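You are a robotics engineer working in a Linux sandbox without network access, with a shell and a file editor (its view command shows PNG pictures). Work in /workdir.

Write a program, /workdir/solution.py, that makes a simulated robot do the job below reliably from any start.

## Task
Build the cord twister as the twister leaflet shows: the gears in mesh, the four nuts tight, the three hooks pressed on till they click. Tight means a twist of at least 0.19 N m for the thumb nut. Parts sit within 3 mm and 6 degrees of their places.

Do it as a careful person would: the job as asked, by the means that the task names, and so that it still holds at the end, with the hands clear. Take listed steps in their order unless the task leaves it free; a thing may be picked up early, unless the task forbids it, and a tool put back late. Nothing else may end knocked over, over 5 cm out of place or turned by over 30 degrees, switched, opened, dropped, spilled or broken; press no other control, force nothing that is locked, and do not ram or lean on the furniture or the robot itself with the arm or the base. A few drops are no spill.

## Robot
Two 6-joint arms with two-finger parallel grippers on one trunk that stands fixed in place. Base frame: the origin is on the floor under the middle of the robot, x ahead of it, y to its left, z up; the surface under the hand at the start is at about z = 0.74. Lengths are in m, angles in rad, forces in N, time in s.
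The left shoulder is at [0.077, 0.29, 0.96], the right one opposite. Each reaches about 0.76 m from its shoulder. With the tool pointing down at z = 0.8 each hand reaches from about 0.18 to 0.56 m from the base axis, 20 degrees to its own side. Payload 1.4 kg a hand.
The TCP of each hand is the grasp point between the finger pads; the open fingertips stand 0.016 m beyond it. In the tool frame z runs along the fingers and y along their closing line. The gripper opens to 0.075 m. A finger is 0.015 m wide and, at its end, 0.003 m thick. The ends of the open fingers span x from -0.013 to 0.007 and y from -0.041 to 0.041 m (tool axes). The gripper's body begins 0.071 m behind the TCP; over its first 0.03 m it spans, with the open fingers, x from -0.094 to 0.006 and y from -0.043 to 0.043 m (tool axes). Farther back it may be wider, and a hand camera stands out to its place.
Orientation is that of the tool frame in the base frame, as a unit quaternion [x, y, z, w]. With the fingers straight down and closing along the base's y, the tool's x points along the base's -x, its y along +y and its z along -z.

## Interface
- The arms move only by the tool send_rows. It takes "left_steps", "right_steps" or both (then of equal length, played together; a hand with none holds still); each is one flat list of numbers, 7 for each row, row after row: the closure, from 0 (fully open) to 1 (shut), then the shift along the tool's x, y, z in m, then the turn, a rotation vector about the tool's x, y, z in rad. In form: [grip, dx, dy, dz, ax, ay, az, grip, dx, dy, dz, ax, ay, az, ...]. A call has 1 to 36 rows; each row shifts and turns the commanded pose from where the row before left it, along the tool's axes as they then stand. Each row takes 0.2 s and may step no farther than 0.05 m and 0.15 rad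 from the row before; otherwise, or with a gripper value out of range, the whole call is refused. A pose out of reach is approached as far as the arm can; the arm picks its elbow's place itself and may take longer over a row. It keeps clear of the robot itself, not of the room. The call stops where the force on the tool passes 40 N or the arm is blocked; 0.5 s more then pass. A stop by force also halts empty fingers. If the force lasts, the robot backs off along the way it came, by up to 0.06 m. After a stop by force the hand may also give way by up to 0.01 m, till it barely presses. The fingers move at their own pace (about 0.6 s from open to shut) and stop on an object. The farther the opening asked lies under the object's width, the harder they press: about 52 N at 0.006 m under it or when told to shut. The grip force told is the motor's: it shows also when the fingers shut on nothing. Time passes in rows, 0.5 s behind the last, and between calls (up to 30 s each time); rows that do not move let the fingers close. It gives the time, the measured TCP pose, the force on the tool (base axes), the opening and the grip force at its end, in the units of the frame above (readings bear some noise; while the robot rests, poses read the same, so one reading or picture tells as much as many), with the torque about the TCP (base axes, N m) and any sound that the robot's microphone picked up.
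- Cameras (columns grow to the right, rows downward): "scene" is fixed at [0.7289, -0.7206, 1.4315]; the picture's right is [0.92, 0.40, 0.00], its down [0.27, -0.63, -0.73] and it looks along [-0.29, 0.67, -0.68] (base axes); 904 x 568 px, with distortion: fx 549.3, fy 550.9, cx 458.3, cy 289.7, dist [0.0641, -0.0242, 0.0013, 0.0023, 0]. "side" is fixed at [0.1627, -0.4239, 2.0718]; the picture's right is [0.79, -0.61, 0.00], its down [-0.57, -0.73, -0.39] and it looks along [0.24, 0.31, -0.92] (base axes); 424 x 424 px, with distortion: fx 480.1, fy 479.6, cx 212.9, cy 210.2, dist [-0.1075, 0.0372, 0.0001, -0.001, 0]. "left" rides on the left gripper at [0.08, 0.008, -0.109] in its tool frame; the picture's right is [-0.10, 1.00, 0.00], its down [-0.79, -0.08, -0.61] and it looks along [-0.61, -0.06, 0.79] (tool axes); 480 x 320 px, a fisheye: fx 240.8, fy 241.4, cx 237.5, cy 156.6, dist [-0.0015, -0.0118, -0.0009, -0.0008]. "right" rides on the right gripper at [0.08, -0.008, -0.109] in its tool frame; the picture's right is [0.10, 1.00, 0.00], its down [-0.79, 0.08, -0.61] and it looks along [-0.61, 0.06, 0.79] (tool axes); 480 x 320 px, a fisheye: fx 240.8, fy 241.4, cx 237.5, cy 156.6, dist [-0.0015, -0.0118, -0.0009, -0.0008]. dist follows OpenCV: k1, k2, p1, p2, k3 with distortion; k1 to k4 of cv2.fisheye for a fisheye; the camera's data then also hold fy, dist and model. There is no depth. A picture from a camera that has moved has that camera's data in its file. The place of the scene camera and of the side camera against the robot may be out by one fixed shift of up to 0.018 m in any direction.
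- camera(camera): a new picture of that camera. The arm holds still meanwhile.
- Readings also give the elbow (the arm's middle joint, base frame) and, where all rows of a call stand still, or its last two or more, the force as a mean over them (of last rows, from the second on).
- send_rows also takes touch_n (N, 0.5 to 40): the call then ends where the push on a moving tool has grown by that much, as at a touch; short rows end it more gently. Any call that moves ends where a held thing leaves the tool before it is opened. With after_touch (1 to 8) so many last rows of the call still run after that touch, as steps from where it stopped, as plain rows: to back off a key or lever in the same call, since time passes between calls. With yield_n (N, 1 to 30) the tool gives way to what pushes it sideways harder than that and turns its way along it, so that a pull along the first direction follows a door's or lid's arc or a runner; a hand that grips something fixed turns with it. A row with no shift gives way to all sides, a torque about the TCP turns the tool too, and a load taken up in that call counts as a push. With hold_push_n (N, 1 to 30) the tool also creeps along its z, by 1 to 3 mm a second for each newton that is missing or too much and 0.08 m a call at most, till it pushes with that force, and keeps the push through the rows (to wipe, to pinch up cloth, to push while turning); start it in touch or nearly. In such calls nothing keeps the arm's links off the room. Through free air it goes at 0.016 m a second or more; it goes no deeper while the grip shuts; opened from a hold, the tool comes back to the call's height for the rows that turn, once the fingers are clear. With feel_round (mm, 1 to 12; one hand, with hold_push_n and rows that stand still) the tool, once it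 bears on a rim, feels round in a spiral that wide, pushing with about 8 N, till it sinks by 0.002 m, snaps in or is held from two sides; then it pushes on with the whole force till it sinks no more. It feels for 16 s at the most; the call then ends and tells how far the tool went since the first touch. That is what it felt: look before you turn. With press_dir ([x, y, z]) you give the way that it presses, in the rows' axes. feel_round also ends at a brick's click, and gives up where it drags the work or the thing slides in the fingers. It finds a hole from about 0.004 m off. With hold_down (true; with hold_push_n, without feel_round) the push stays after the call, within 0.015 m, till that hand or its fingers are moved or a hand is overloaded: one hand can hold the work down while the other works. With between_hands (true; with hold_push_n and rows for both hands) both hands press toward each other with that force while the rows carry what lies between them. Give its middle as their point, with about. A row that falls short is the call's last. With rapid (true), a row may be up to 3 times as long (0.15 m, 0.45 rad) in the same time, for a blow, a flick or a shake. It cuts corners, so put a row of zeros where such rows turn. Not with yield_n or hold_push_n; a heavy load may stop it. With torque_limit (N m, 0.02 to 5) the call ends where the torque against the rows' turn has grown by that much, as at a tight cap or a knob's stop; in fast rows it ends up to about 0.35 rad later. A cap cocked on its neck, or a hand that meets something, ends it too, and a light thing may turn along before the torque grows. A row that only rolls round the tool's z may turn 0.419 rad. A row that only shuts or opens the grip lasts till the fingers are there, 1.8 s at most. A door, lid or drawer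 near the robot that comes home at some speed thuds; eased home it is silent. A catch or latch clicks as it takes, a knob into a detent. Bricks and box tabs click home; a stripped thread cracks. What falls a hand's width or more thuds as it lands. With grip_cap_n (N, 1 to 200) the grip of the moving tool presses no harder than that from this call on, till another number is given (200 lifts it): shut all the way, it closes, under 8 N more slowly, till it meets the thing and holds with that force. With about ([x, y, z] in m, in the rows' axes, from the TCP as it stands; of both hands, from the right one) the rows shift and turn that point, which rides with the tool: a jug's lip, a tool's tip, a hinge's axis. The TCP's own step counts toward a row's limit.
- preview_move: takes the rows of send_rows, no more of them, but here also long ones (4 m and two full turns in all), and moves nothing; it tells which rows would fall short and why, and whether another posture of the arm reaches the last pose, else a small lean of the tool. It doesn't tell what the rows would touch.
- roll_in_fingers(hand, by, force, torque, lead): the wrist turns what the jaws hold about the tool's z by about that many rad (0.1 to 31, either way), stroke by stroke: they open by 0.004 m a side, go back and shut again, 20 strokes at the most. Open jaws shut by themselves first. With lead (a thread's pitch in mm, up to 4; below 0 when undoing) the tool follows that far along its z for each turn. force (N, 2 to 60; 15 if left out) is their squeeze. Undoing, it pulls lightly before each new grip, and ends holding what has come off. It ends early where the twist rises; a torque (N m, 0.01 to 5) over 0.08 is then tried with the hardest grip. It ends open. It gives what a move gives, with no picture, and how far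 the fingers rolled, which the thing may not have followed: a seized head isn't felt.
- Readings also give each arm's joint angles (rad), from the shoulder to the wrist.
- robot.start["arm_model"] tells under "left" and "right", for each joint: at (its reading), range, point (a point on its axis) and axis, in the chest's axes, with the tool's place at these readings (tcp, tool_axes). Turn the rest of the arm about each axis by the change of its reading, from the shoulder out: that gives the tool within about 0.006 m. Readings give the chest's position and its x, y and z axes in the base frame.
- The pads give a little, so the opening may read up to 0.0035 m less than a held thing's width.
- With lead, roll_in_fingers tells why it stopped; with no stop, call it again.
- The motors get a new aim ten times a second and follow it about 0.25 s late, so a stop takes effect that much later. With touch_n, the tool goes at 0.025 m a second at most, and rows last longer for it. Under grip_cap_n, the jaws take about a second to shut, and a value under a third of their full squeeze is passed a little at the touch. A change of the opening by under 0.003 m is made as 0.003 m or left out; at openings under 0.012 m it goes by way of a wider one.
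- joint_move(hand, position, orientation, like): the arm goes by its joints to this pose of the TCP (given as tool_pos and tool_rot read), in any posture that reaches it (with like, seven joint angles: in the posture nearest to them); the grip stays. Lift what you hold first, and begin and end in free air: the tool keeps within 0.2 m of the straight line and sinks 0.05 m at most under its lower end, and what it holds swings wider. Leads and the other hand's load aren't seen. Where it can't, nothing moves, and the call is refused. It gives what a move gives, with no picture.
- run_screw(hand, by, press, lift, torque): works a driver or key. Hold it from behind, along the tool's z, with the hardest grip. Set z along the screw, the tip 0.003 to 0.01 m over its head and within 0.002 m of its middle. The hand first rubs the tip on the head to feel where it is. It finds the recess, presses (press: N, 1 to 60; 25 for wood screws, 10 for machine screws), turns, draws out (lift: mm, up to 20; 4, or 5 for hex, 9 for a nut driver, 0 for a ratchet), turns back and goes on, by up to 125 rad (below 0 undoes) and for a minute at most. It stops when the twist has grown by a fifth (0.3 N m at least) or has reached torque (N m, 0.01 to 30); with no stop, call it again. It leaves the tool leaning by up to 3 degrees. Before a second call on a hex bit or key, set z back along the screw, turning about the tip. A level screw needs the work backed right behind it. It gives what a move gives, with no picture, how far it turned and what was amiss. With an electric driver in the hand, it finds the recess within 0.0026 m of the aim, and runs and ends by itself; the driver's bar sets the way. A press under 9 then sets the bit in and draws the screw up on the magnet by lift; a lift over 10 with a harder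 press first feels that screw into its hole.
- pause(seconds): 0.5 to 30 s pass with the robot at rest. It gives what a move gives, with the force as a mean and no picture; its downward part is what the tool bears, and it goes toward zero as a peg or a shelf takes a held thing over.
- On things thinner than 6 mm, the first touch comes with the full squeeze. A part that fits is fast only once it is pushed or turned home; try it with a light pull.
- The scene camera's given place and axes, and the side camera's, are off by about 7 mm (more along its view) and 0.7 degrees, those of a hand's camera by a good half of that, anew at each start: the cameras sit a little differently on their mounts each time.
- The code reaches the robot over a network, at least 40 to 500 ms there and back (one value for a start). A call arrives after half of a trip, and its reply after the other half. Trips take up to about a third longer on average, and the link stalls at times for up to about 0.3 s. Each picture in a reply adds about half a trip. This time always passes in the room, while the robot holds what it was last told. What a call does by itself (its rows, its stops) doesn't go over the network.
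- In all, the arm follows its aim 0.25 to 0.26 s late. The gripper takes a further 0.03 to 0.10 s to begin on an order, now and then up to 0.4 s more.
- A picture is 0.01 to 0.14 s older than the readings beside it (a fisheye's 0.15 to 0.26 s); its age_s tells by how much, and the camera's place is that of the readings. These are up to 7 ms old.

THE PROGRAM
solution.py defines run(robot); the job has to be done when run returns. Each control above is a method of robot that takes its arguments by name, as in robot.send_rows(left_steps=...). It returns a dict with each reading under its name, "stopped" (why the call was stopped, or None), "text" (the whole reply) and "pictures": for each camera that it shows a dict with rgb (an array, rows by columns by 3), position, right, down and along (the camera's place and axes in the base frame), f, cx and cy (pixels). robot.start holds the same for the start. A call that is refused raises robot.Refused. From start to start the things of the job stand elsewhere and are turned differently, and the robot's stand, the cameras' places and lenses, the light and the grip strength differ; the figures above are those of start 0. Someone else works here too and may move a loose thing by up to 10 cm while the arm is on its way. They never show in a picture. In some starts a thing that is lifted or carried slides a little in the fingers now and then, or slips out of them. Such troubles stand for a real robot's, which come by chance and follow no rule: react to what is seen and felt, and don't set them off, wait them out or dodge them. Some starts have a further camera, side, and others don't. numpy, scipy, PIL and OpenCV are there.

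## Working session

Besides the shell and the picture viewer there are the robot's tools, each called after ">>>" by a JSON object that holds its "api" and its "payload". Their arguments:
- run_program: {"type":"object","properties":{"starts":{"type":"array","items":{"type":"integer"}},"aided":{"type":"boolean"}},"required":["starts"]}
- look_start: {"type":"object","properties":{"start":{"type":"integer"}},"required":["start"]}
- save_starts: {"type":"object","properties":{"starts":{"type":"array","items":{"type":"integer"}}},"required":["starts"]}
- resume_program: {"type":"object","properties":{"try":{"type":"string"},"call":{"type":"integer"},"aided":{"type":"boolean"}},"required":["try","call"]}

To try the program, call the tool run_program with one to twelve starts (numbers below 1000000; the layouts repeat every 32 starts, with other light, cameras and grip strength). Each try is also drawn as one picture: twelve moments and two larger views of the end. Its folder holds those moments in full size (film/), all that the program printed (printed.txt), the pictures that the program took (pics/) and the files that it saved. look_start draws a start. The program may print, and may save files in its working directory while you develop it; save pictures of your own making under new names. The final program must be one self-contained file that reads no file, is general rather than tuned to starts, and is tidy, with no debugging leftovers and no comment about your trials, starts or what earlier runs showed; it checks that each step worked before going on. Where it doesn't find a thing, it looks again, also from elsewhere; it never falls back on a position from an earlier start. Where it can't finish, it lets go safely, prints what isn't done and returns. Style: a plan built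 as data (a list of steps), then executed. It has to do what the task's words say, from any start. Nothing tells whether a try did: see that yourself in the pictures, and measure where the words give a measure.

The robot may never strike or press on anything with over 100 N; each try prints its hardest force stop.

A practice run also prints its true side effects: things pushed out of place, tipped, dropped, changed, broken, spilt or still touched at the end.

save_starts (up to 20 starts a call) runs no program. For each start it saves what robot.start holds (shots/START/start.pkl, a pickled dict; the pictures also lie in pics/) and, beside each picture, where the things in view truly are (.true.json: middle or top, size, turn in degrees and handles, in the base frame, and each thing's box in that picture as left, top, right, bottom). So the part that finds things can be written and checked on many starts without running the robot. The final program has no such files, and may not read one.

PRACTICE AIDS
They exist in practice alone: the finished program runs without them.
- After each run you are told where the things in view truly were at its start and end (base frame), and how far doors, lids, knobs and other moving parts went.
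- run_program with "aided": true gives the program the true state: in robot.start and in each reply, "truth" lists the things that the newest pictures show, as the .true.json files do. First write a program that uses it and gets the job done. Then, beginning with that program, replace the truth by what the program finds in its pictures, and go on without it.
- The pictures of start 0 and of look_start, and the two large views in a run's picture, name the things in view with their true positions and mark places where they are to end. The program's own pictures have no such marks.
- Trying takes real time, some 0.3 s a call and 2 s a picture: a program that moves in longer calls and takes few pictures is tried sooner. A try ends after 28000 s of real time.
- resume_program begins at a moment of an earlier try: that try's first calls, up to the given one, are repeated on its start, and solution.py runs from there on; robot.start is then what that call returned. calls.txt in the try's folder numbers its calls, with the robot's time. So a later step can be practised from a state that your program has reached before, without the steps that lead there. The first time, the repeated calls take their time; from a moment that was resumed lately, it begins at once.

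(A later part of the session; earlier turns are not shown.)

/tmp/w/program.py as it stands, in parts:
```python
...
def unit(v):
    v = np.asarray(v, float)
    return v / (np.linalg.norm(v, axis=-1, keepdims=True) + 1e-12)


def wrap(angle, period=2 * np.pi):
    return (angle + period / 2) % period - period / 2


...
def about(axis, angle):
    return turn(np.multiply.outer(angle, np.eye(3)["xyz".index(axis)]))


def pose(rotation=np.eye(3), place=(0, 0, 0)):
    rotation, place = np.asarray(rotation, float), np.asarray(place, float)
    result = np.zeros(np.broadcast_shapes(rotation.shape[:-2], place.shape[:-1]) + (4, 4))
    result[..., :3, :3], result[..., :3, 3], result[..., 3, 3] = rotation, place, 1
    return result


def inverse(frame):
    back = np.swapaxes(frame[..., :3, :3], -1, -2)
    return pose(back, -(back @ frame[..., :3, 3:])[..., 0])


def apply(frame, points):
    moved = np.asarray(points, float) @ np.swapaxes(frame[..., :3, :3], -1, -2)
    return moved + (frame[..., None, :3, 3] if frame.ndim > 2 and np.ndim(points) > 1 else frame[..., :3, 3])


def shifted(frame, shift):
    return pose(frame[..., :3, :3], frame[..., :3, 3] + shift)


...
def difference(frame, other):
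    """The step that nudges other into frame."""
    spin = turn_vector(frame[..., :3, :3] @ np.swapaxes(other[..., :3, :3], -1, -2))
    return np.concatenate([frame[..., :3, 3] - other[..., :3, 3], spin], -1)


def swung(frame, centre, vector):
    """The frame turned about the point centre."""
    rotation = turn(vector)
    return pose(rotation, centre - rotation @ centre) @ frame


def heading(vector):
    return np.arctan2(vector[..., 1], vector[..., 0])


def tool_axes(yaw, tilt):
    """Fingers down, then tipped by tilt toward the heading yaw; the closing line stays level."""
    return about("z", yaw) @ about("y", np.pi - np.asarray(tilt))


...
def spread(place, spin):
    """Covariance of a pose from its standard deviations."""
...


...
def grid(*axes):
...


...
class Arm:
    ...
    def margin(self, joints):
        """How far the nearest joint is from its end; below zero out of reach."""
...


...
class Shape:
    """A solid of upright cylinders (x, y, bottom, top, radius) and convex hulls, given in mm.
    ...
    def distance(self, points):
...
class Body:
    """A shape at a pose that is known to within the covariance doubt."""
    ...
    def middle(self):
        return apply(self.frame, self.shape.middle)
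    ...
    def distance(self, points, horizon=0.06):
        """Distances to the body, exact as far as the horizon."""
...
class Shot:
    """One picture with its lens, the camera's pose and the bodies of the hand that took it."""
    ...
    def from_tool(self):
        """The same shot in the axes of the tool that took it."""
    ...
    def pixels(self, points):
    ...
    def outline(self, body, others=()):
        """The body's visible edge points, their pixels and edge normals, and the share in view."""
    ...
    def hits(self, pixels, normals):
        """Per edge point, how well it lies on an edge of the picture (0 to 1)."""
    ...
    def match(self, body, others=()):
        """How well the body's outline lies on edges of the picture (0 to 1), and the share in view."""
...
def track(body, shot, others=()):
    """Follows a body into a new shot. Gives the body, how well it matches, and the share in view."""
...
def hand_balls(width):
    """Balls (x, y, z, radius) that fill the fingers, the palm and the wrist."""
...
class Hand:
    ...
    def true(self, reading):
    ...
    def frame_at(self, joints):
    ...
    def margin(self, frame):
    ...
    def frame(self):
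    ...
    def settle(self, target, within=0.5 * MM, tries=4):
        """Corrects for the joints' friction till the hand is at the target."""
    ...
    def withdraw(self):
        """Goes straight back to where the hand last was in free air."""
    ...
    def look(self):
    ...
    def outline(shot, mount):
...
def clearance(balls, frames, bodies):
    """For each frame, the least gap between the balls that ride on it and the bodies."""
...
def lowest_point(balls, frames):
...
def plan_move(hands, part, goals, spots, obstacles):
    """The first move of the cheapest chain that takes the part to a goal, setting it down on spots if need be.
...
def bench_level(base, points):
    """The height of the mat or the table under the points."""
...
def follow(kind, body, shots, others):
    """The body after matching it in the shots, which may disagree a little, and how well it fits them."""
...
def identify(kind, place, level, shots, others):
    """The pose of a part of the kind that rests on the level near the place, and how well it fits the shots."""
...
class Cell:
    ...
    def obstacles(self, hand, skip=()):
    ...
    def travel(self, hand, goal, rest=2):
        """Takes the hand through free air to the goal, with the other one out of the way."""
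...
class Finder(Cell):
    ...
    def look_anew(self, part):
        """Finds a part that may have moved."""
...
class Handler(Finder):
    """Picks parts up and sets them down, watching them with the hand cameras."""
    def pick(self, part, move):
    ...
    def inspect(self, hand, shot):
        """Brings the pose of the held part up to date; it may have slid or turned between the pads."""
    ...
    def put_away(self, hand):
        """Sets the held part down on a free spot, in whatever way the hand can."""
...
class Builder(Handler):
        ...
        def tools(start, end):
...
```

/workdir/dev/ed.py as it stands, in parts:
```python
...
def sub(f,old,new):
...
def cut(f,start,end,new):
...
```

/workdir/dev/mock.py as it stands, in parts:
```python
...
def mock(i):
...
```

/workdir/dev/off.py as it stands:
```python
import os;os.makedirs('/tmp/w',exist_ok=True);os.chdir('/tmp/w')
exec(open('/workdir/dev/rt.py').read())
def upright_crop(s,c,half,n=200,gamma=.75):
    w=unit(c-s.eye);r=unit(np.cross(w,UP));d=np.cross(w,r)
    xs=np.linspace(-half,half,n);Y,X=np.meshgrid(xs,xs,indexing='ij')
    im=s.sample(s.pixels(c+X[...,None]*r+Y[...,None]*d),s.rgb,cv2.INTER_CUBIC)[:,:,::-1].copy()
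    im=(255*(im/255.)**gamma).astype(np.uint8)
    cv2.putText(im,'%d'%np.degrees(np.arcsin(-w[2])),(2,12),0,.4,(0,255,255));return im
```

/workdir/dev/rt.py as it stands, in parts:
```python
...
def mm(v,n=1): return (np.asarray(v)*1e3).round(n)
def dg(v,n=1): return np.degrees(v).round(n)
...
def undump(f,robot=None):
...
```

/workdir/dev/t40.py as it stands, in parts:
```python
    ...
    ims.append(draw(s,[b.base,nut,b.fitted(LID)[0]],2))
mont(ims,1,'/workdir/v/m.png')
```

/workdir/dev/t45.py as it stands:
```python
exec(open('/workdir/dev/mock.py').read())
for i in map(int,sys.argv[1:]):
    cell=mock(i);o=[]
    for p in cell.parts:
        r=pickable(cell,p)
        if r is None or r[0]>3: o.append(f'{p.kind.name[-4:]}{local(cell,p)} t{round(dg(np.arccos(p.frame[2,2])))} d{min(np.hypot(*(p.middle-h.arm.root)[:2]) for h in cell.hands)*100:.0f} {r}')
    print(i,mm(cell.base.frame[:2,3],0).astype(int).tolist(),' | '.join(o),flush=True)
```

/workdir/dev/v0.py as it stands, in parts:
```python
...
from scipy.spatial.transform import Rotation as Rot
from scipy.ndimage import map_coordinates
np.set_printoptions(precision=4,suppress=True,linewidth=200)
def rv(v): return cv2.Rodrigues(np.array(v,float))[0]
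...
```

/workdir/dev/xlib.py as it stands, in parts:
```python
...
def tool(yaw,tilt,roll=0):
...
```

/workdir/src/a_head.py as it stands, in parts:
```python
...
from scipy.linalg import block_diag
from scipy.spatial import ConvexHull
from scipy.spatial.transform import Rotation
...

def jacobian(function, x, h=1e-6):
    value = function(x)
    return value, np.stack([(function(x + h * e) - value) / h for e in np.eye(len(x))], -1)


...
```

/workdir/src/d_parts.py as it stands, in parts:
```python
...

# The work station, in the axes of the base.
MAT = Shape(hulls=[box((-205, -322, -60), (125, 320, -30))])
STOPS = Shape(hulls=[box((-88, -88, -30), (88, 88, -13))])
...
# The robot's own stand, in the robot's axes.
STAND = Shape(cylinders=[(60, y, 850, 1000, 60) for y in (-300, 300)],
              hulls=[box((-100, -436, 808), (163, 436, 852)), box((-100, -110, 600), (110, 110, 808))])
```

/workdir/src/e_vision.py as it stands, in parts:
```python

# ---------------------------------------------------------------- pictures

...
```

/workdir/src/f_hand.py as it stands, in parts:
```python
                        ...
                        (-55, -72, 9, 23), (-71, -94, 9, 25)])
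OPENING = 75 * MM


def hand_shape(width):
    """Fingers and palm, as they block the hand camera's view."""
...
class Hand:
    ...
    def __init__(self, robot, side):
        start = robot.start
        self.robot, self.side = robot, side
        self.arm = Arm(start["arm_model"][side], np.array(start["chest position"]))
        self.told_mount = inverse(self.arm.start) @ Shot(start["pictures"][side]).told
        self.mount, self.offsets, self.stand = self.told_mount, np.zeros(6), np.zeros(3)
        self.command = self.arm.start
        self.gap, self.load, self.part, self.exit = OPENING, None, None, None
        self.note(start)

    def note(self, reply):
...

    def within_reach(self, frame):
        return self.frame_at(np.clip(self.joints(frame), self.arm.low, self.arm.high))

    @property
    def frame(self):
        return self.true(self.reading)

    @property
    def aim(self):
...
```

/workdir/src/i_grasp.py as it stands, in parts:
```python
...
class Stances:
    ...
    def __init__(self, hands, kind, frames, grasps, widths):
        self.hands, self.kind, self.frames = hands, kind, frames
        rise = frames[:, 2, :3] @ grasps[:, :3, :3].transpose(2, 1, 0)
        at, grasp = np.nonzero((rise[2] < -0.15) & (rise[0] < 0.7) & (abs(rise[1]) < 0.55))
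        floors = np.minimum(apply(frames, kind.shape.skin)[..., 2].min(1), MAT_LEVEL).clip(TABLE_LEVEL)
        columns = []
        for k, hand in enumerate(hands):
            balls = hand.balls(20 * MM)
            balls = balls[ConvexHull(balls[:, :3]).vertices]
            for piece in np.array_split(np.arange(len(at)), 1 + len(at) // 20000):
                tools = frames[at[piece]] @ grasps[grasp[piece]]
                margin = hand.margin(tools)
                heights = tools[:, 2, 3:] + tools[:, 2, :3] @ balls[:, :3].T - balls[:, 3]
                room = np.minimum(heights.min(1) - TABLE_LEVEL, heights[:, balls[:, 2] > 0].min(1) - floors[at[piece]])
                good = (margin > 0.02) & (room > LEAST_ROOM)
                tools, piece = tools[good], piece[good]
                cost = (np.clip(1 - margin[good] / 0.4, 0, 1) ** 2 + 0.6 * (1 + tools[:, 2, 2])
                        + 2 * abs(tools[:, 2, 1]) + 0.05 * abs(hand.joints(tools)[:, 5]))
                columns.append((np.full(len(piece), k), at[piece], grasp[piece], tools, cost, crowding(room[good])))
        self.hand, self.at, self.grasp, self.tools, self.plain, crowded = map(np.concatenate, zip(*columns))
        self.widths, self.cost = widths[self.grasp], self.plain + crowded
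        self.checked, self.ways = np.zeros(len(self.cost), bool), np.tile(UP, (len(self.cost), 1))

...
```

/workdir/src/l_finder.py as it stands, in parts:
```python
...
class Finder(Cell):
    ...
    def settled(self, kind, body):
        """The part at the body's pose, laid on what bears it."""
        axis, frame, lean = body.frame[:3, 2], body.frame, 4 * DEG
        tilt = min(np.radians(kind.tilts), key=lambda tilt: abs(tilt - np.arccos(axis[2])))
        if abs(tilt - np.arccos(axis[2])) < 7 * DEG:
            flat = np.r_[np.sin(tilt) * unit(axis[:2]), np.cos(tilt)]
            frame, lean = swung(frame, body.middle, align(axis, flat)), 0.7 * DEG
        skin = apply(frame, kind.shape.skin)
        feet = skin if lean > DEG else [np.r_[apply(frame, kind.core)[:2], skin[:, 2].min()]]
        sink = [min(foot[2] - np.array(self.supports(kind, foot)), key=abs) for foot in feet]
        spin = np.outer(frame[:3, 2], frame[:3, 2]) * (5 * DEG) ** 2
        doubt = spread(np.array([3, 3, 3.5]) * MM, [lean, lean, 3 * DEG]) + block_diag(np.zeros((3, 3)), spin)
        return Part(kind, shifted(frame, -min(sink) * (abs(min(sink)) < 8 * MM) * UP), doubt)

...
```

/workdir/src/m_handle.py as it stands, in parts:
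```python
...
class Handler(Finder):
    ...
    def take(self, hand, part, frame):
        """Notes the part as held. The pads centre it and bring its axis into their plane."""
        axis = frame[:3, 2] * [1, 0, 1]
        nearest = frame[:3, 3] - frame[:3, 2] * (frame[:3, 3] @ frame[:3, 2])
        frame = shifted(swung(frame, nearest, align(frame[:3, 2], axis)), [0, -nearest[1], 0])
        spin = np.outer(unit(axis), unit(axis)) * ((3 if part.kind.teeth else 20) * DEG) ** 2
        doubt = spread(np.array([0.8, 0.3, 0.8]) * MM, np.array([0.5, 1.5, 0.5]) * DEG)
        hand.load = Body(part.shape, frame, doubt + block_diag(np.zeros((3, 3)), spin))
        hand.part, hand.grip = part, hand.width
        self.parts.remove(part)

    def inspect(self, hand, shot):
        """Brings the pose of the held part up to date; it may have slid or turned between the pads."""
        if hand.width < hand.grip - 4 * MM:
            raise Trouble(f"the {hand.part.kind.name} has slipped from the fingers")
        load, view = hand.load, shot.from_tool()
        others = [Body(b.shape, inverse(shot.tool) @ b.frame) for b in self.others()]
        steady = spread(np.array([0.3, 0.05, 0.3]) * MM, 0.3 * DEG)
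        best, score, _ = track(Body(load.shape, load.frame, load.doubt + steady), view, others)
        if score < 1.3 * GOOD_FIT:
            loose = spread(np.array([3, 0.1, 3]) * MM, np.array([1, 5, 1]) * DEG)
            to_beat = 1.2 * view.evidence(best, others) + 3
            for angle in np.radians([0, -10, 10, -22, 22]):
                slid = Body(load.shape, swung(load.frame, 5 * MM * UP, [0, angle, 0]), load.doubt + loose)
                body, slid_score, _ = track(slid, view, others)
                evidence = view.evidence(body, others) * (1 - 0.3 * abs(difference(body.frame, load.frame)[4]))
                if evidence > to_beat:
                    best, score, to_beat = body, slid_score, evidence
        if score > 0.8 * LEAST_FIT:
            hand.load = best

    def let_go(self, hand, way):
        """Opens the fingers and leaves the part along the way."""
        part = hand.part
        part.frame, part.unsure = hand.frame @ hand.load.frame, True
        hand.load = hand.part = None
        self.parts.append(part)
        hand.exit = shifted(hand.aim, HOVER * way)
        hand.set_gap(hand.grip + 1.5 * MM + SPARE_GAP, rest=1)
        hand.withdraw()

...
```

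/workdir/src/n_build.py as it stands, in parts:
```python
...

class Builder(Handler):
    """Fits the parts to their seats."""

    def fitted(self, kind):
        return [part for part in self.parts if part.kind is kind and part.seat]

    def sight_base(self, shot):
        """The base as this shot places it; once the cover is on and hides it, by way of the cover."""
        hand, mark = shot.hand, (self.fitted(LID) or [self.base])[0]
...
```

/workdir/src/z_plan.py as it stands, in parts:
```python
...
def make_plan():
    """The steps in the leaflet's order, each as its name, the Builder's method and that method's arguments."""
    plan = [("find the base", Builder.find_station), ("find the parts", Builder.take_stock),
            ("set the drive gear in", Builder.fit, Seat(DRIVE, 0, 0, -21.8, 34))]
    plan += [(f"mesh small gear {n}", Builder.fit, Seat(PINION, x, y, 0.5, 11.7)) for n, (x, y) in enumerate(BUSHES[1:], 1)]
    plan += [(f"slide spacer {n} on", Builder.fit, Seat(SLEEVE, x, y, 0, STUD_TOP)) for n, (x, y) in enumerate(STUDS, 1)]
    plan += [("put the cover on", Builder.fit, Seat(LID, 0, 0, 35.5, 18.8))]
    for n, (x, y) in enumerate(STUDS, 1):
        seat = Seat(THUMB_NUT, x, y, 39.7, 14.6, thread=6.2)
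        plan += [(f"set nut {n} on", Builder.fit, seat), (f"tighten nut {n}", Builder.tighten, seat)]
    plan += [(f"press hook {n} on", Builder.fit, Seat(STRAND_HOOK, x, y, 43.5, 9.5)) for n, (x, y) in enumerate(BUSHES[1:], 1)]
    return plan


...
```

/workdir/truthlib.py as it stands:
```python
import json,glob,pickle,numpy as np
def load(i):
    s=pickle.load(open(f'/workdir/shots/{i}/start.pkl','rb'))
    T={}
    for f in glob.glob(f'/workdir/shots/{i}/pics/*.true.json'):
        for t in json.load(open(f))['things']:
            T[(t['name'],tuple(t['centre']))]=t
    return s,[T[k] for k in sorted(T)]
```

```bash
cd /workdir
python - <<'EOF'
exec(open('dev/ed.py').read())
sub('d',"""STAND = Shape(cylinders=[(60, y, 850, 1000, 60) for y in (-300, 300)],
              hulls=[box((-100, -436, 808), (163, 436, 852)), box((-100, -110, 600), (110, 110, 808))])""",
"""STAND = Shape(cylinders=[(60, y, 850, 1000, 75) for y in (-300, 300)],
              hulls=[box((-100, -450, 794), (177, 450, 866)), box((-100, -125, 600), (125, 125, 808))])""")
sub('f',"""OPENING = 75 * MM
""","""OPENING = 75 * MM
# Under load the links bend on by this share of what the joints give, which the readings do not show.
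FLEX = 0.1
""")
sub('f',"""    def frame(self):
        return self.true(self.reading)
""","""    def frame(self):
        joints = self.arm.joints(self.reading)
        return self.frame_at(joints + FLEX * (joints - self.arm.joints(self.command)))
""")
sub('f',"""        self.gap, self.load, self.part, self.exit = OPENING, None, None, None
""","""        self.gap, self.load, self.part, self.exit = OPENING, None, None, None
        self.tried = []
""")
sub('f',"""    def within_reach(self, frame):""","""    def staleness(self, frames):
        \"\"\"A cost for poses like those at which something has gone wrong before.\"\"\"
        cost = np.zeros(len(frames))
        for old in self.tried:
            apart = np.linalg.norm(frames[:, :3, 3] - old[:3, 3], axis=1) / (30 * MM)
            askew = np.linalg.norm(frames[:, :3, :3] - old[:3, :3], axis=(1, 2)) / 0.7
            cost += 3 * np.clip(1 - np.maximum(apart, askew) ** 2, 0, 1)
        return cost

    def within_reach(self, frame):""")
sub('i',"""+ 2 * abs(tools[:, 2, 1]) + 0.05 * abs(hand.joints(tools)[:, 5]))""","""+ 2 * abs(tools[:, 2, 1]) + 0.05 * abs(hand.joints(tools)[:, 5]) + hand.staleness(tools))""")
EOF
cat dev/t44.py | head -40; ls runs/032_start8/ins | wc -l; ls runs/03[012]_*/id | wc -l
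```

```text
exec(open('/workdir/dev/off.py').read())
b=undump('/workdir/runs/032_start2/cp_19.pkl');h=b.hands[0]
print('neck',h.arm.neck,'reach',h.arm.reach,'upper',h.arm.upper,h.arm.fore)
for tilt in (10,45,70,80):
    T=pose(tool_axes(-.3,tilt*DEG),[.567,.163,.842]);q=h.joints(T);load=pose(place=[.009,0,.0145])
    _,J=jacobian(lambda s:(h.frame_at(q+s)@load)[:3,3],np.zeros(6))
    print(tilt,'q',dg(q),'lever z',mm(J[2]),'mm/N',(J[2]**2/M.SPRINGS*1e3).round(2),'x per Fz',(J[0]*J[2]/M.SPRINGS*1e3).round(2))
for f in glob.glob('/workdir/runs/*/k.txt'):
    k=np.loadtxt(f);print(f,len(k),[(np.polyfit(k[:,6+i],k[:,i],1)[0]**-1).round(1) for i in range(6)],abs(k[:,6:]).max(0).round(1))
50
281
```

```bash
cd /workdir && python - <<'EOF'
exec(open('dev/ed.py').read())
cut('m',"        steady = spread(np.array([0.3, 0.05, 0.3]) * MM, 0.3 * DEG)","    def let_go",'''        doubt = load.doubt + spread(np.array([0.3, 0.05, 0.3]) * MM, 0.3 * DEG) + spin_doubt(load.frame, 1.5 * DEG)
        rolls = np.radians([0, -2.5, 2.5, -5, 5] if hand.part.kind is LID else [0])
        found = [track(Body(load.shape, load.frame @ pose(about("z", roll)), doubt), view, others) for roll in rolls]
        best, score, _ = max(found, key=lambda entry: view.evidence(entry[0], others))
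        if score < 1.3 * GOOD_FIT:
            doubt = doubt + spread(np.array([3, 0.1, 3]) * MM, np.array([1, 5, 1]) * DEG)
            to_beat = 1.2 * view.evidence(best, others) + 3
            for frame in [swung(best.frame, 5 * MM * UP, [0, angle, 0]) for angle in np.radians([0, -10, 10, -22, 22])]:
                body, slid_score, _ = track(Body(load.shape, frame, doubt), view, others)
                evidence = view.evidence(body, others) * (1 - 0.3 * abs(difference(body.frame, load.frame)[4]))
                if evidence > to_beat:
                    best, score, to_beat = body, slid_score, evidence
        if score > 0.8 * LEAST_FIT:
            hand.load = best

''')
sub('a',"""def jacobian(""",'''def spin_doubt(frame, angle):
    """Covariance of a pose that may be turned about its own z."""
    return block_diag(np.zeros((3, 3)), np.outer(frame[:3, 2], frame[:3, 2]) * angle ** 2)


def jacobian(''')
sub('m',"""        spin = np.outer(unit(axis), unit(axis)) * ((3 if part.kind.teeth else 20) * DEG) ** 2
""","")
sub('m',"doubt + block_diag(np.zeros((3, 3)), spin))","doubt + spin_doubt(frame, (3 if part.kind.teeth else 20) * DEG))")
sub('l',"""        spin = np.outer(frame[:3, 2], frame[:3, 2]) * (5 * DEG) ** 2
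""","")
sub('l',"+ block_diag(np.zeros((3, 3)), spin)","+ spin_doubt(frame, 5 * DEG)")
EOF
cat > dev/t46.py <<'EOF'
exec(open('/workdir/dev/off.py').read())
class C:
    def __init__(s,o): s.o=o
    def others(s): return s.o
class H: pass
for run in sys.argv[1:]:
  o=[];last=None
  for f in sorted(glob.glob(f'/workdir/runs/{run}/ins/*.pkl')):
    load,kind,shot,others,T=undump(f)
    if kind is not LID: continue
    t=[t for t in T if t['name']=='gear cover']
    h=H();h.load=load;h.width=h.grip=.02;h.part=H();h.part.kind=kind
    t0=time.time();Handler.inspect(C(others),h,shot)
    y=lambda b:dg(wrap(heading((shot.tool@b.frame)[:3,0])-np.radians(t[0]['yaw']),np.pi/2)) if t else None
    v=shot.from_tool();oo=[Body(b.shape,inverse(shot.tool)@b.frame) for b in others]
    o.append(f'{f[-7:-4]}:{y(load)}>{y(h.load)}({v.match(load,oo)[0]:.2f}>{v.match(h.load,oo)[0]:.2f})')
  print(run,' '.join(o))
EOF
python dev/t46.py 032_start8 032_start13 032_start2 032_start5 032_start7 032_start16
```

```text
032_start8 095:0.1>0.4(0.29>0.75) 096:-2.0>-0.7(0.42>0.65) 097:-0.8>-0.4(0.64>0.69) 098:-2.7>-0.6(0.45>0.70) 099:-5.3>-0.2(0.39>0.71) 100:-5.2>-0.2(0.41>0.67) 101:-6.3>-0.4(0.14>0.71) 102:-5.1>-0.0(0.44>0.68) 103:-5.3>-0.2(0.42>0.67) 109:0.8>0.1(0.53>0.81) 110:0.1>0.1(0.78>0.79) 111:-1.2>-0.6(0.61>0.77) 112:-3.4>-0.7(0.43>0.76) 113:0.3>0.4(0.78>0.79) 114:-3.4>0.2(0.40>0.77) 115:-0.9>-0.5(0.77>0.80) 116:-4.9>-0.5(0.36>0.80) 117:-0.8>-0.3(0.74>0.80)
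032_start13 087:2.1>0.5(0.20>0.77) 088:0.4>0.0(0.69>0.70) 089:0.3>0.1(0.67>0.67) 090:1.3>0.3(0.53>0.68) 091:3.3>0.1(0.36>0.71) 092:4.2>0.6(0.43>0.71) 093:4.3>0.3(0.41>0.69) 094:5.2>0.8(0.39>0.70) 100:-1.2>-1.3(0.65>0.79) 101:0.3>0.2(0.80>0.81)
032_start2 093:-0.9>-0.3(0.18>0.75) 094:-0.1>-0.0(0.74>0.75) 095:0.1>0.2(0.75>0.76) 096:-0.8>-0.5(0.71>0.76) 097:-0.2>0.1(0.60>0.76)
032_start5 091:-0.1>-0.2(0.68>0.70) 092:-0.2>0.0(0.68>0.71)
032_start7 102:-0.0>0.3(0.52>0.76) 103:-1.0>-0.6(0.63>0.75) 104:-1.1>-0.9(0.73>0.76)
032_start16 101:0.2>0.2(0.47>0.77) 102:0.4>0.5(0.79>0.80)
```

```bash
cd /workdir && cat > dev/t47.py <<'EOF'
exec(open('/workdir/dev/off.py').read())
o=[]
for f in sorted(glob.glob('/workdir/runs/032_*/id/*.pkl')):
    kind,place,level,shots,others,T=undump(f)
    if kind is not THUMB_NUT: continue
    T=[t for t in T if t['name']=='thumb nut' and np.linalg.norm(np.array(t['centre'])-place)<.02]
    if not T or 5<T[0]['tilt']<175: continue
    body,sc=identify(kind,place,level,shots,others)
    others=[b for b in others if b.distance(place[None],.15)[0]<.15]
    r=[]
    up=body.frame if body.frame[2,2]>0 else body.frame@pose(FLIPPED,[0,0,.020])
    for F in (up,up@pose(FLIPPED,[0,0,.020])):
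        b,s=follow(kind,Body(NUT,F,spread(.001,.03)),shots,others)
        H=[]
        for sh in shots:
            bb=track(Body(NUT,b.frame,spread(3*MM,.5*DEG)),sh,others)[0];_,px,n,_=sh.outline(bb,others);H.append(sh.hits(px,n))
        H=np.concatenate(H)
        r.append((s,(H-.4).sum(),mm(apply(b.frame,NUT.skin)[:,2].min()-level,0)))
    if T[0]['tilt']>90: r=r[::-1]
    o.append(f"{'DOWN ' if T[0]['tilt']>90 else ''}{r[0][0]:.2f}/{r[1][0]:.2f} {r[0][1]:.0f}/{r[1][1]:.0f} {r[0][2]:.0f}/{r[1][2]:.0f}")
print(' | '.join(o))
EOF
python dev/t47.py
```

```text
0.84/0.55 67/33 -2/4 | 0.80/0.49 60/20 -4/2 | 0.79/0.50 59/23 -2/4 | 0.79/0.49 60/22 -4/2 | 0.78/0.49 57/21 6/12 | 0.77/0.49 56/22 -5/1 | 0.81/0.51 62/26 1/7 | 0.82/0.53 64/30 1/7 | 0.84/0.53 67/30 -1/6 | 0.82/0.49 55/19 -0/5 | 0.83/0.54 66/33 -1/5 | 0.83/0.53 65/31 1/7 | 0.85/0.55 68/33 1/7 | 0.81/0.51 63/24 1/7 | 0.77/0.48 56/18 0/6 | 0.81/0.52 62/28 1/6 | 0.79/0.53 60/30 -1/5 | 0.83/0.51 65/26 -4/2 | 0.81/0.51 61/24 -2/4 | 0.84/0.53 67/31 -3/3 | 0.83/0.52 65/28 -4/3 | 0.78/0.50 58/22 -0/6 | 0.84/0.53 67/30 -3/3 | 0.82/0.52 64/29 -4/2 | 0.78/0.49 58/21 -0/6 | DOWN 0.77/0.75 85/54 1/-6 | DOWN 0.78/0.77 86/56 2/-4 | DOWN 0.72/0.67 74/38 2/-4 | DOWN 0.74/0.73 78/47 3/-4 | DOWN 0.74/0.70 78/43 2/-4 | 0.81/0.51 62/25 -2/4 | 0.84/0.53 67/31 -1/5 | 0.81/0.52 62/27 -2/3 | 0.84/0.54 68/32 -0/5
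```

```bash
cd /workdir && git mv src/n_build.py src/o_build.py 2>/dev/null || mv src/n_build.py src/o_build.py; cat > src/n_push.py <<'EOF'


# ---------------------------------------------------------------- parts that cannot be gripped where they lie

TILE = 6 * MM
STRETCHES = np.arange(15, 121, 15) * MM


class Ways:
    """How long the way is for a pushed part, from each tile of the bench to a roomy place within easy reach."""

    def __init__(self, cell, part):
        self.base = cell.base
        x, y = np.meshgrid(*[np.arange(low, high, TILE) for low, high in BENCH.T], indexing="ij")
        points = apply(cell.base.frame, np.dstack([x, y, 0 * x]))
        level, radius = apply(part.frame, part.shape.skin)[:, 2].min(), 9 * MM

        def room(size):
            """How far a ball of this size on the part's level could be shifted, if it touches something."""
            centres = points * [1, 1, 0] + (level + size + 3 * MM) * UP
            return np.min([body.distance(centres) for body in cell.fixtures[2:3] + cell.others(part)], 0) - size

        far = np.min([np.linalg.norm((points - hand.arm.root)[..., :2], axis=-1) for hand in cell.hands], 0)
        near_part = np.linalg.norm((points - part.middle)[..., :2], axis=-1) < 2 * TILE
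        self.free = ((room(radius) > 0) | near_part) & (x > BENCH[0, 0] + 20 * MM)
        toll = (1 + (np.maximum(far - 0.6, 0) / 0.06) ** 2 + (room(22 * MM) < 0) + 3 * (room(radius) < 0)
                + (bench_level(cell.base, points) < min(level - 4 * MM, MAT_LEVEL)) + 100 * ~self.free) * TILE
        self.length = np.where((far < 0.55) & (room(45 * MM) > 2.9 * MM) & (x > MAT.low[0] + 25 * MM), 0, 99.0)
        for _ in range(150):
            around = np.pad(self.length, 1, constant_values=99)
            for i, j in itertools.product(range(3), repeat=2):
                onward = around[i:i + len(x), j:j + len(x.T)] + toll * np.hypot(i - 1, j - 1)
                self.length = np.minimum(self.length, onward)

    def gains(self, start, way):
        """By how much each of the stretches from the start shortens the way; nothing beyond an obstacle."""
        local = apply(inverse(self.base.frame), start + np.outer(np.r_[0, STRETCHES], way))[:, :2]
        tiles = np.clip((local - BENCH[0]) / TILE, 0, np.array(self.free.shape) - 1).T
        length = map_coordinates(self.length, tiles, order=1)
        return (length[0] - length[1:]) * np.cumprod(self.free[tuple(tiles.round().astype(int))][1:])


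def pushing_poses(hand, gap, part, way, height):
    """Tool poses that put a fingertip at the height behind the part, and the widths of the finger's front there."""
    sway, tilt, roll = grid(*map(np.radians, (range(-60, 61, 15), range(0, 76, 5), range(-120, 121, 20))))
    axes = tool_axes(heading(part.middle - hand.arm.root) + sway, tilt) @ about("z", roll)
    balls = hand_balls(gap)[hand_balls(gap)[:, 2] > -25 * MM]
    axes = axes[(hand.margin(pose(axes, part.middle - 16 * MM * axes[:, :, 2])) > -0.15)]
    frame = np.array([way, np.cross(UP, way), UP])
    ahead, aside, up = np.moveaxis(frame @ axes @ balls[:, :3].T, 1, 0)
    ahead, up = ahead + balls[:, 3], up - balls[:, 3]
    tip, skin = up.argmin(1), (apply(part.frame, part.shape.skin) - part.middle) @ frame.T
    rise = up - up.min(1, keepdims=True) + height - part.middle[2]
    low = (rise < skin[:, 2].max()) & (abs(balls[:, 1] - balls[tip, 1:2]) < 30 * MM)
    foremost = np.where(low, ahead, -1).max(1)
    front = low & (ahead > foremost[:, None] - 2.5 * MM) & (rise < skin[:, 2].min() + 16 * MM)
    left, right = np.where(front, aside, -1).max(1), np.where(front, aside, 1).min(1)
    places = np.c_[skin[:, 0].min() - RUN_UP - foremost, -(left + right) / 2, height - part.middle[2] - up.min(1)]
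    tools = pose(axes, part.middle + places @ frame)
    good = front.any(1) & (balls[tip, 2] > 12 * MM) & (lowest_point(hand.balls(gap), tools) > height - 0.1 * MM)
    return tools[good], (left - right)[good]


RUN_UP = 5 * MM


def plan_push(cell, part):
    """The push that brings the part on the most: the hand, its gap and first pose, and the shift. None if none does."""
    ways, level = Ways(cell, part), apply(part.frame, part.shape.skin)[:, 2].min()
    heights = [level + 3.5 * MM] + [MAT_LEVEL + 2.5 * MM] * int(level < MAT_LEVEL - 4 * MM)
    headings = [(ways.gains(part.middle, way), way) for way in about("z", np.radians(np.arange(0, 360, 15)))[:, :, 0]]
    best = (4 * MM, None)
    for gains, way in sorted(headings, key=lambda entry: -entry[0].max()):
        for hand, gap, height in itertools.product(cell.hands, (OPENING, 0), heights):
            if 0.8 * gains.max() < best[0]:
                continue
            tools, fronts = pushing_poses(hand, gap, part, way, height)
            merit = (np.clip(0.3 + fronts / (14 * MM), 0, 1) * np.clip(0.7 + hand.margin(tools), 0, 1)
                     * (0.8 if height > heights[0] else 1) / (1 + hand.staleness(tools)))
            balls, bodies = hand.balls(gap), cell.obstacles(hand, [part])

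            def passable(frames, bodies):
                good = hand.margin(frames) > 0.02
                if good.any():
                    good[good] = clearance(balls, frames[good], bodies) > 2 * MM
                return good

            alive = np.flatnonzero((hand.margin(tools) > 0.02) & (merit * gains.max() > best[0]))
            alive = alive[np.argsort(-merit[alive])[:400]]
            for rise in (0, 15 * MM, HOVER):
                alive = alive[passable(shifted(tools[alive], rise * UP), bodies + [part])]
            for stretch, gain in zip(STRETCHES[:gains.argmax() + 1], gains):
                alive = alive[fronts[alive] > (stretch - 45 * MM) / 7]
                alive = alive[passable(shifted(tools[alive], (stretch + RUN_UP) * way), bodies)]
                if len(alive) and merit[alive[0]] * gain > best[0]:
                    best = (merit[alive[0]] * gain, (hand, gap, tools[alive[0]], stretch * way))
    return best[1]


class Fetcher(Handler):
    """Brings parts out of places where the fingers cannot get round them."""

    def push(self, part):
        """Pushes the part some way toward a better place with a fingertip. Tells whether there was such a push."""
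        found = plan_push(self, part)
        if found is None:
            return False
        hand, hand.gap, start, shift = found
        hand.tried.append(start)
        self.travel(hand, shifted(start, HOVER * UP), rest=3)
        seen, score, _ = track(part, hand.look(), self.others(part))
        if score > LEAST_FIT and np.linalg.norm(seen.middle - part.middle) < 8 * MM:
            start = shifted(start, seen.middle - part.middle)
        part.unsure, hand.exit = True, hand.aim
        hand.go([start], rest=2, stride=8 * MM)
        hand.settle(start, 1.5 * MM, 1)
        hand.go([shifted(hand.aim, shift + RUN_UP * unit(shift))], rest=3, stride=5 * MM)
        part.frame = shifted(part.frame, shift)
        hand.exit = hand.within_reach(shifted(hand.aim, HOVER * UP - RUN_UP * unit(shift)))
        hand.withdraw()
        self.look_anew(part)
        return True

    def grip_on(self, part, bodies):
        """A move that takes the part where it lies, among the fixtures and the bodies."""
        idle = {hand: self.obstacles(hand, self.parts) for hand in self.hands}
        return plan_move(self.hands, part, [(part.frame, 0)], [], lambda hand: idle[hand] + bodies)

    def gather(self):
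        """Fetches the parts that the finished twister would put out of reach, as far as that can be done now."""
        twister, left = Body(TWISTER, self.base.frame), []
        for _ in range(30):
            shaded = (part for part in self.parts if part.kind not in (LID, PINION) and part not in left
                      and apply(inverse(self.base.frame), part.middle)[0] > 0)
            part = next((part for part in shaded if not is_easy(self.grip_on(part, [twister]))), None)
            if part is None:
                return
            move = self.grip_on(part, [other for other in self.parts if other is not part])
            if not is_easy(move) and self.push(part):
                continue
            if move is None:
                left.append(part)
                continue
            move.hand.tried.append(move.pick)
            self.pick(part, move)
            self.put_away(move.hand)
            self.look_anew(part)


def is_easy(move):
    return move is not None and move.cost < 6
EOF
python - <<'EOF'
exec(open('dev/ed.py').read())
sub('a',"from scipy.spatial import ConvexHull","from scipy.ndimage import map_coordinates\nfrom scipy.spatial import ConvexHull")
sub('d',"""
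# The work station, in""","""TWISTER = Shape(hulls=[box((-72, -72, 0), (72, 72, 58))])

# The work station, in""")
sub('o',"class Builder(Handler):","class Builder(Fetcher):")
sub('z',"""("find the parts", Builder.take_stock),
""","""("find the parts", Builder.take_stock),
            ("fetch the parts from behind the base", Builder.gather),
""")
EOF
cat > dev/t48.py <<'EOF'
exec(open('/workdir/dev/mock.py').read())
def rollof(h,T): return int(dg(h.joints(T)[5]))
for i in map(int,sys.argv[1:]):
    cell=mock(i);tw=Body(TWISTER,cell.base.frame);out=[]
    for p in list(cell.parts):
        if p.kind in(LID,PINION) or local(cell,p)[0]<0 or is_easy(cell.grip_on(p,[tw])): continue
        o=f'{p.kind.name[-4:]}{local(cell,p)}'
        for n in range(9):
            if n and is_easy(cell.grip_on(p,[tw])): o+=' OK';break
            m=cell.grip_on(p,[q for q in cell.parts if q is not p])
            if is_easy(m): o+=f' PICK{m.cost:.0f}';cell.parts.remove(p);break
            t0=time.time();f=plan_push(cell,p)
            if f is None: o+=f' STUCK({m and round(m.cost)}) {time.time()-t0:.0f}s';break
            h,gap,T,sh=f;p.frame=shifted(p.frame,sh);h.tried.append(T)
            low=apply(p.frame,p.shape.skin)[:,2].min();p.frame=shifted(p.frame,UP*min(0,bench_level(cell.base,p.middle)-low))
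            o+=f' >{local(cell,p)}{h.side[0]}t{int(dg(np.arccos(-T[2,2])))}r{rollof(h,T)}g{gap*1e3:.0f}:{time.time()-t0:.0f}s'
        else: o+=' ENDLESS'
        out.append(o)
    print(i,' | '.join(out).replace(', ',','),flush=True)
EOF
(timeout 550 python dev/t48.py 1 3 4 10 11 12 14 15 17 > /tmp/a.txt 2>&1 &  timeout 550 python dev/t48.py 18 19 21 22 24 25 27 28 30 > /tmp/b.txt 2>&1; wait); cat /tmp/a.txt /tmp/b.txt | sed 's/np.float64//g'
```

```text
1 hook[55,323] >[2,376]lt55r19g75:1s OK | hook[106,175] >[106,190]lt45r36g75:3s >[85,211]lt55r13g75:2s OK |  nut[122,-38] STUCK(None) 1s
3  nut[108,-43] STUCK(None) 4s
4 hook[175,251] >[175,311]lt55r47g0:1s >[115,415]lt70r32g75:0s OK
10 hook[68,210] >[-22,210]lt50r-77g75:1s >[-36,214]lt15r-33g75:5s >[-109,233]lt20r4g0:5s OK
11  nut[120,-111] STUCK(None) 0s
12  nut[141,-205] >[172,-321]rt40r-20g75:1s OK
14 hook[154,226] >[154,346]lt55r-38g75:0s OK
15 hook[123,177] >[123,222]lt40r97g0:1s >[7,253]lt55r-78g75:0s OK | hook[137,53] STUCK(None) 5s
17 hook[167,205] >[167,310]lt50r14g75:1s OK
18 hook[79,134] >[-41,134]lt20r73g75:2s >[-106,96]lt30r-25g0:1s OK
19 hook[124,24] >[120,38]lt55r67g75:1s STUCK(None) 1s
21 hook[116,239] >[0,270]lt60r-88g75:0s OK |  nut[127,3] >[127,18]lt50r60g0:2s STUCK(None) 5s
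22 hook[32,207] STUCK(None) 8s
24 hook[125,213] >[9,244]lt40r-77g0:0s OK | hook[130,37] STUCK(None) 3s
25 acer[117,39] PICK0 | hook[196,262] >[166,262]lt55r-77g0:2s >[135,378]lt50r-4g75:0s OK
27 acer[149,-64] STUCK(None) 1s | hook[115,184] >[107,213]lt55r12g75:2s >[6,240]lt40r-77g0:0s OK | hook[127,46] STUCK(None) 2s
28 hook[98,-54] STUCK(None) 2s | hook[107,264] >[6,291]lt50r-79g75:0s OK | hook[115,312] >[-1,343]lt55r-78g75:0s OK
30 acer[119,-51] STUCK(None) 0s
```

```bash
cd /workdir && cat > /tmp/t.py <<'EOF'
exec(open('/workdir/dev/mock.py').read())
nm=lambda b:([k for k,v in M.__dict__.items() if v is b.shape]+['?'])[0]
for i,xy in ((1,(122,-38)),(19,(124,24)),(3,(108,-43)),(11,(120,-111)),(22,(32,207))):
    cell=mock(i);p=min(cell.parts,key=lambda p:np.linalg.norm(np.array(local(cell,p))-xy));W=Ways(cell,p);level=apply(p.frame,p.shape.skin)[:,2].min()
    print('L',i,xy,'level',mm(level))
    for a in (60,90,120,180,240,270,300):
        way=about('z',a*DEG)[:,0];g=W.gains(p.middle,way);o=f'  {a} gain {mm(g.max(),0)}'
        for h in cell.hands:
          for gap in (OPENING,0):
            T,fr=pushing_poses(h,gap,p,way,level+.0035);ok=h.margin(T)>.02
            if not ok.any(): continue
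            T=T[ok][:600];B=cell.obstacles(h,[p]);G=np.array([clearance(h.balls(gap),T,[b]) for b in B]);k=G.min(0).argmax()
            bl=h.balls(gap);j=(B[G[:,k].argmin()].distance(apply(T[k],bl[:,:3]))-bl[:,3]).argmin()
            o+=f' | {h.side[0]}{gap*1e3:.0f} n{len(T)} best {mm(G[:,k].min(),0)} {nm(B[G[:,k].argmin()])} t{dg(np.arccos(-T[k,2,2]),0):.0f} r{dg(h.joints(T[k])[5],0):.0f} z{mm(bl[j,2],0):.0f}'
        if g.max()>0: print(o)
EOF
python /tmp/t.py | sed 's/np.float64//g'
```

```text
L 1 (122, -38) level 748.0
  90 gain 248.0 | l75 n30 best -8.0 BASE t70 r-60 z-84 | l0 n31 best -9.0 BASE t55 r99 z-84 | r75 n60 best -6.0 SPACER t55 r106 z-49 | r0 n43 best -4.0 BASE t50 r88 z-38
  120 gain 59.0 | l75 n2 best -13.0 STOPS t75 r-80 z-61 | l0 n6 best -17.0 BASE t60 r86 z-84 | r75 n7 best -9.0 BASE t75 r-65 z-61 | r0 n9 best -10.0 BASE t60 r-69 z-61
  180 gain 19.0 | l75 n1 best -8.0 BASE t75 r-84 z-84 | l0 n2 best -17.0 BASE t60 r88 z-84
  240 gain 183.0 | l75 n68 best 2.0 BASE t65 r-58 z-105 | l0 n60 best 1.0 BASE t50 r71 z-84
  270 gain 199.0 | l75 n137 best -0.0 BASE t55 r-28 z-49 | l0 n108 best 3.0 BASE t45 r72 z-61
  300 gain 9.0 | l75 n173 best -3.0 BASE t55 r82 z-49 | l0 n114 best 1.0 BASE t45 r72 z-111 | r75 n12 best -13.0 BASE t65 r69 z-49 | r0 n12 best -10.0 BASE t60 r69 z-38
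L 19 (124, 24) level 748.0
  60 gain 2.0 | l75 n257 best -0.0 BASE t45 r20 z-28 | l0 n216 best 2.0 BASE t40 r82 z-28
  90 gain 188.0 | l75 n174 best 4.0 BASE t55 r30 z-49 | l0 n138 best 2.0 BASE t40 r102 z-84
  120 gain 75.0 | l75 n110 best 6.0 BASE t55 r39 z-61 | l0 n84 best 2.0 BASE t50 r81 z-84
  180 gain 18.0 | l75 n60 best -2.0 LEAFLET t65 r33 z14 | l0 n52 best 6.0 BASE t50 r69 z-84
L 3 (108, -43) level 748.0
  60 gain 22.0 | l75 n226 best -5.0 BASE t45 r8 z-104 | l0 n198 best -6.0 BASE t45 r-27 z-13 | r75 n69 best -6.0 STOPS t65 r-49 z-7 | r0 n30 best -7.0 BASE t60 r-79 z-7
  90 gain 211.0 | l75 n165 best -6.0 BASE t55 r-41 z-84 | l0 n138 best -6.0 BASE t50 r-47 z-84 | r75 n44 best -4.0 STOPS t65 r58 z-13 | r0 n27 best -4.0 COVER t60 r77 z-84
  240 gain 39.0 | l75 n188 best 0.0 BASE t50 r-57 z-38 | l0 n156 best 3.0 MAT t45 r86 z14
  270 gain 143.0 | l75 n245 best -0.0 BASE t45 r-8 z-28 | l0 n209 best 3.0 MAT t40 r88 z14
  300 gain 47.0 | l75 n280 best -4.0 BASE t45 r73 z-20 | l0 n225 best -2.0 BASE t40 r87 z-13 | r75 n1 best -16.0 BASE t75 r65 z-61
L 11 (120, -111) level 748.0
  120 gain 5.0 | r75 n32 best -4.0 COVER t65 r-60 z-38 | r0 n30 best 2.0 COVER t55 r87 z-84
  180 gain 253.0
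  240 gain 66.0 | l75 n42 best -6.0 STOPS t70 r-71 z-61 | l0 n40 best -9.0 BASE t55 r-76 z-84
  270 gain 25.0 | l75 n101 best -10.0 BASE t55 r-96 z-61 | l0 n84 best -9.0 BASE t55 r-65 z-84 | r75 n1 best -15.0 BASE t75 r-83 z-61 | r0 n5 best -5.0 BASE t60 r89 z-38
L 22 (32, 207) level 748.0
  60 gain 53.0 | l75 n600 best -16.0 RACK t20 r-12 z7 | l0 n600 best -19.0 RACK t0 r-60 z-2 | r75 n219 best -13.0 RACK t75 r73 z3 | r0 n137 best -19.0 RACK t65 r-110 z3
  90 gain 53.0 | l75 n600 best -19.0 RACK t0 r-17 z-2 | l0 n600 best -19.0 RACK t0 r-60 z-2 | r75 n201 best -12.0 RACK t75 r73 z3 | r0 n138 best -17.0 RACK t60 r76 z3
  120 gain 53.0 | l75 n600 best -17.0 RACK t5 r-19 z3 | l0 n600 best -19.0 RACK t0 r-60 z-2 | r75 n147 best -13.0 BASE t75 r73 z-120 | r0 n123 best -19.0 RACK t65 r-113 z3
```

```bash
cd /workdir && cat > /tmp/t.py <<'EOF'
exec(open('/workdir/dev/mock.py').read())
ims=[]
for i,xy in ((22,(32,207)),(30,(-1,124)),(18,(79,134)),(27,(127,46)),(3,(108,-43)),(30,(119,-51))):
    cell=mock(i);p=min(cell.parts,key=lambda p:np.linalg.norm(np.array(local(cell,p))-xy));st,T=truthlib.load(i)
    best=None
    for k in ('scene','side'):
        if k not in st['pictures']: continue
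        s=Shot(st['pictures'][k]);u=s.pixels(p.middle)
        im=cv2.getRectSubPix(s.rgb[:,:,::-1].copy(),(70,70),tuple(map(float,u)));im=cv2.resize(im,(280,280),interpolation=cv2.INTER_CUBIC);cv2.putText(im,f'{i} {k}',(3,14),0,.5,(0,255,255));ims.append(im)
while len(ims)%5: ims.append(ims[0]*0)
cv2.imwrite('/workdir/v/m.png',np.vstack([np.hstack(ims[k:k+5]) for k in range(0,len(ims),5)]))
EOF
python /tmp/t.py
```

```text
(no output)
```

View /workdir/v/m.png

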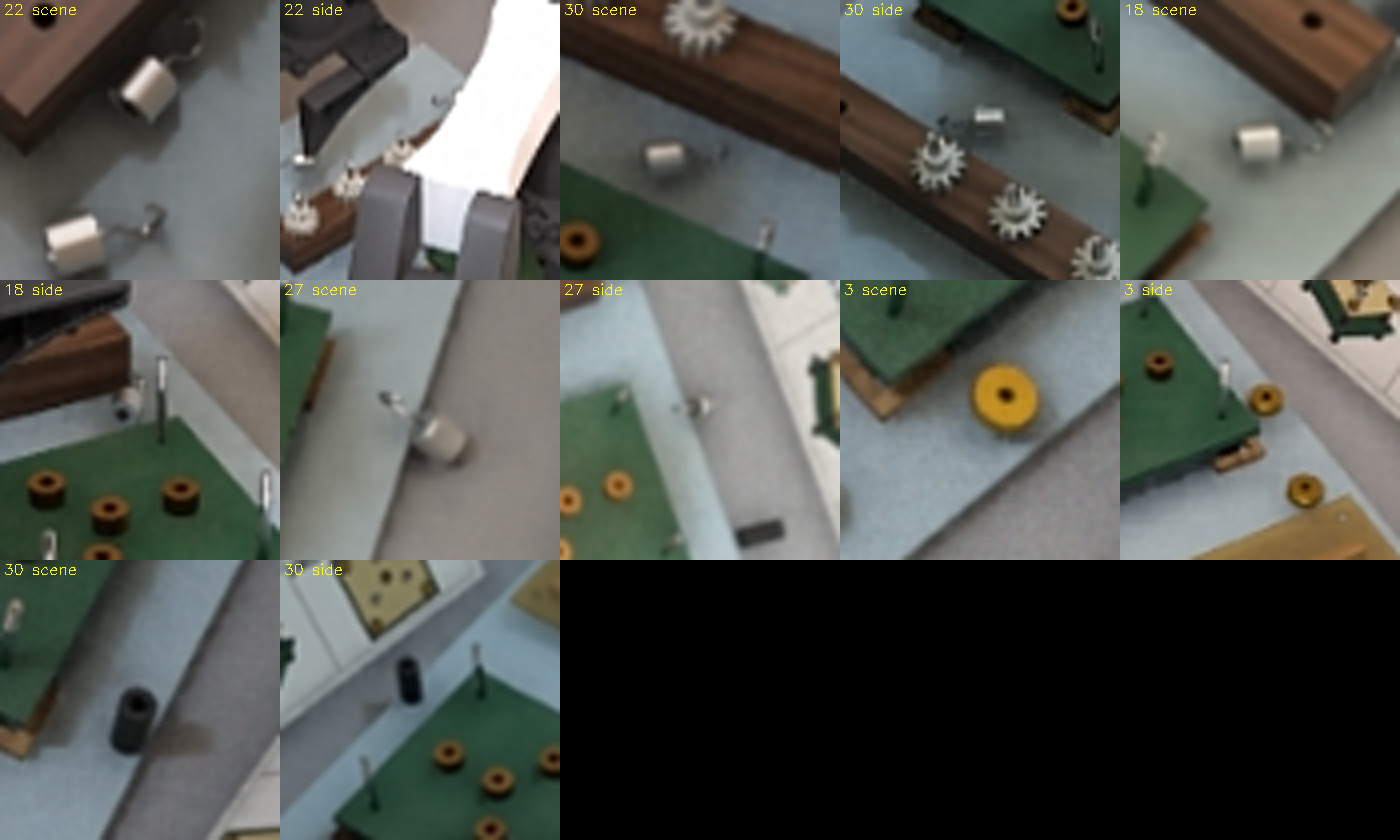

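```bash
cd /workdir && python - <<'EOF'
exec(open('dev/ed.py').read())
sub('n',"(range(-60, 61, 15), range(0, 76, 5), range(-120, 121, 20))","(range(-60, 61, 12), range(0, 76, 3), range(-120, 121, 12))")
sub('n',"""    ways, level = Ways(cell, part), apply(part.frame, part.shape.skin)[:, 2].min()
    heights = [level + 3.5 * MM] + [MAT_LEVEL + 2.5 * MM] * int(level < MAT_LEVEL - 4 * MM)
""","""    ways, extent = Ways(cell, part), apply(part.frame, part.shape.skin)[:, 2]
    heights = [height for height in extent.min() + np.array([3.5, 10.5, 20]) * MM if height < extent.max() - 3 * MM]
""")
sub('n',"""(0.8 if height > heights[0] else 1) / (1 + hand.staleness(tools)))""","""(1 - 30 * (height - heights[0])) / (1 + hand.staleness(tools)))""")
sub('n',"""(rise < skin[:, 2].min() + 16 * MM)""","""(rise < height - part.middle[2] + 12 * MM)""")
sub('n',"""            if 0.8 * gains.max() < best[0]:""","""            if 0.8 * gains.max() * (1 - 30 * (height - heights[0])) < best[0]:""")
sub('n',"[:400]]","[:600]]")
EOF
(timeout 550 python dev/t48.py 1 3 11 15 19 21 > /tmp/a.txt 2>&1 &  timeout 550 python dev/t48.py 24 27 28 30 > /tmp/b.txt 2>&1; wait); cat /tmp/a.txt /tmp/b.txt | sed 's/np.float64//g'
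```

```text
1 hook[55,323] >[2,376]lt39r-49g75:2s OK | hook[106,175] STUCK(None) 14s |  nut[122,-38] >[122,-53]lt54r89g75:11s STUCK(None) 9s
3  nut[108,-43] >[108,-58]lt48r-25g75:12s >[101,-71]lt45r-55g0:13s STUCK(None) 11s
11  nut[120,-111] >[48,-130]rt60r-86g0:0s OK
15 hook[123,177] >[100,264]lt42r53g0:3s >[-2,291]lt51r-73g75:0s OK | hook[137,53] >[137,113]lt54r63g75:2s >[137,173]lt51r36g75:2s >[137,263]lt36r88g0:2s >[137,353]lt51r23g75:0s >[46,406]lt60r-75g0:0s >[-41,429]lt66r-82g75:0s OK
19 hook[124,24] >[120,38]lt51r-58g75:3s >[113,51]lt54r-52g0:3s STUCK(None) 4s
21 hook[116,239] >[15,266]lt42r-92g0:0s OK |  nut[127,3] >[127,33]lt54r26g75:4s STUCK(None) 6s
24 hook[125,213] >[24,240]lt57r-74g75:1s OK | hook[130,37] STUCK(None) 14s
27 acer[149,-64] STUCK(None) 3s | hook[115,184] >[115,259]lt36r90g0:8s OK | hook[127,46] STUCK(None) 16s
28 hook[98,-54] STUCK(None) 25s | hook[107,264] >[20,287]lt51r-80g75:1s OK | hook[115,312] >[-1,343]lt51r99g75:1s OK
30 acer[119,-51] STUCK(None) 1s
```

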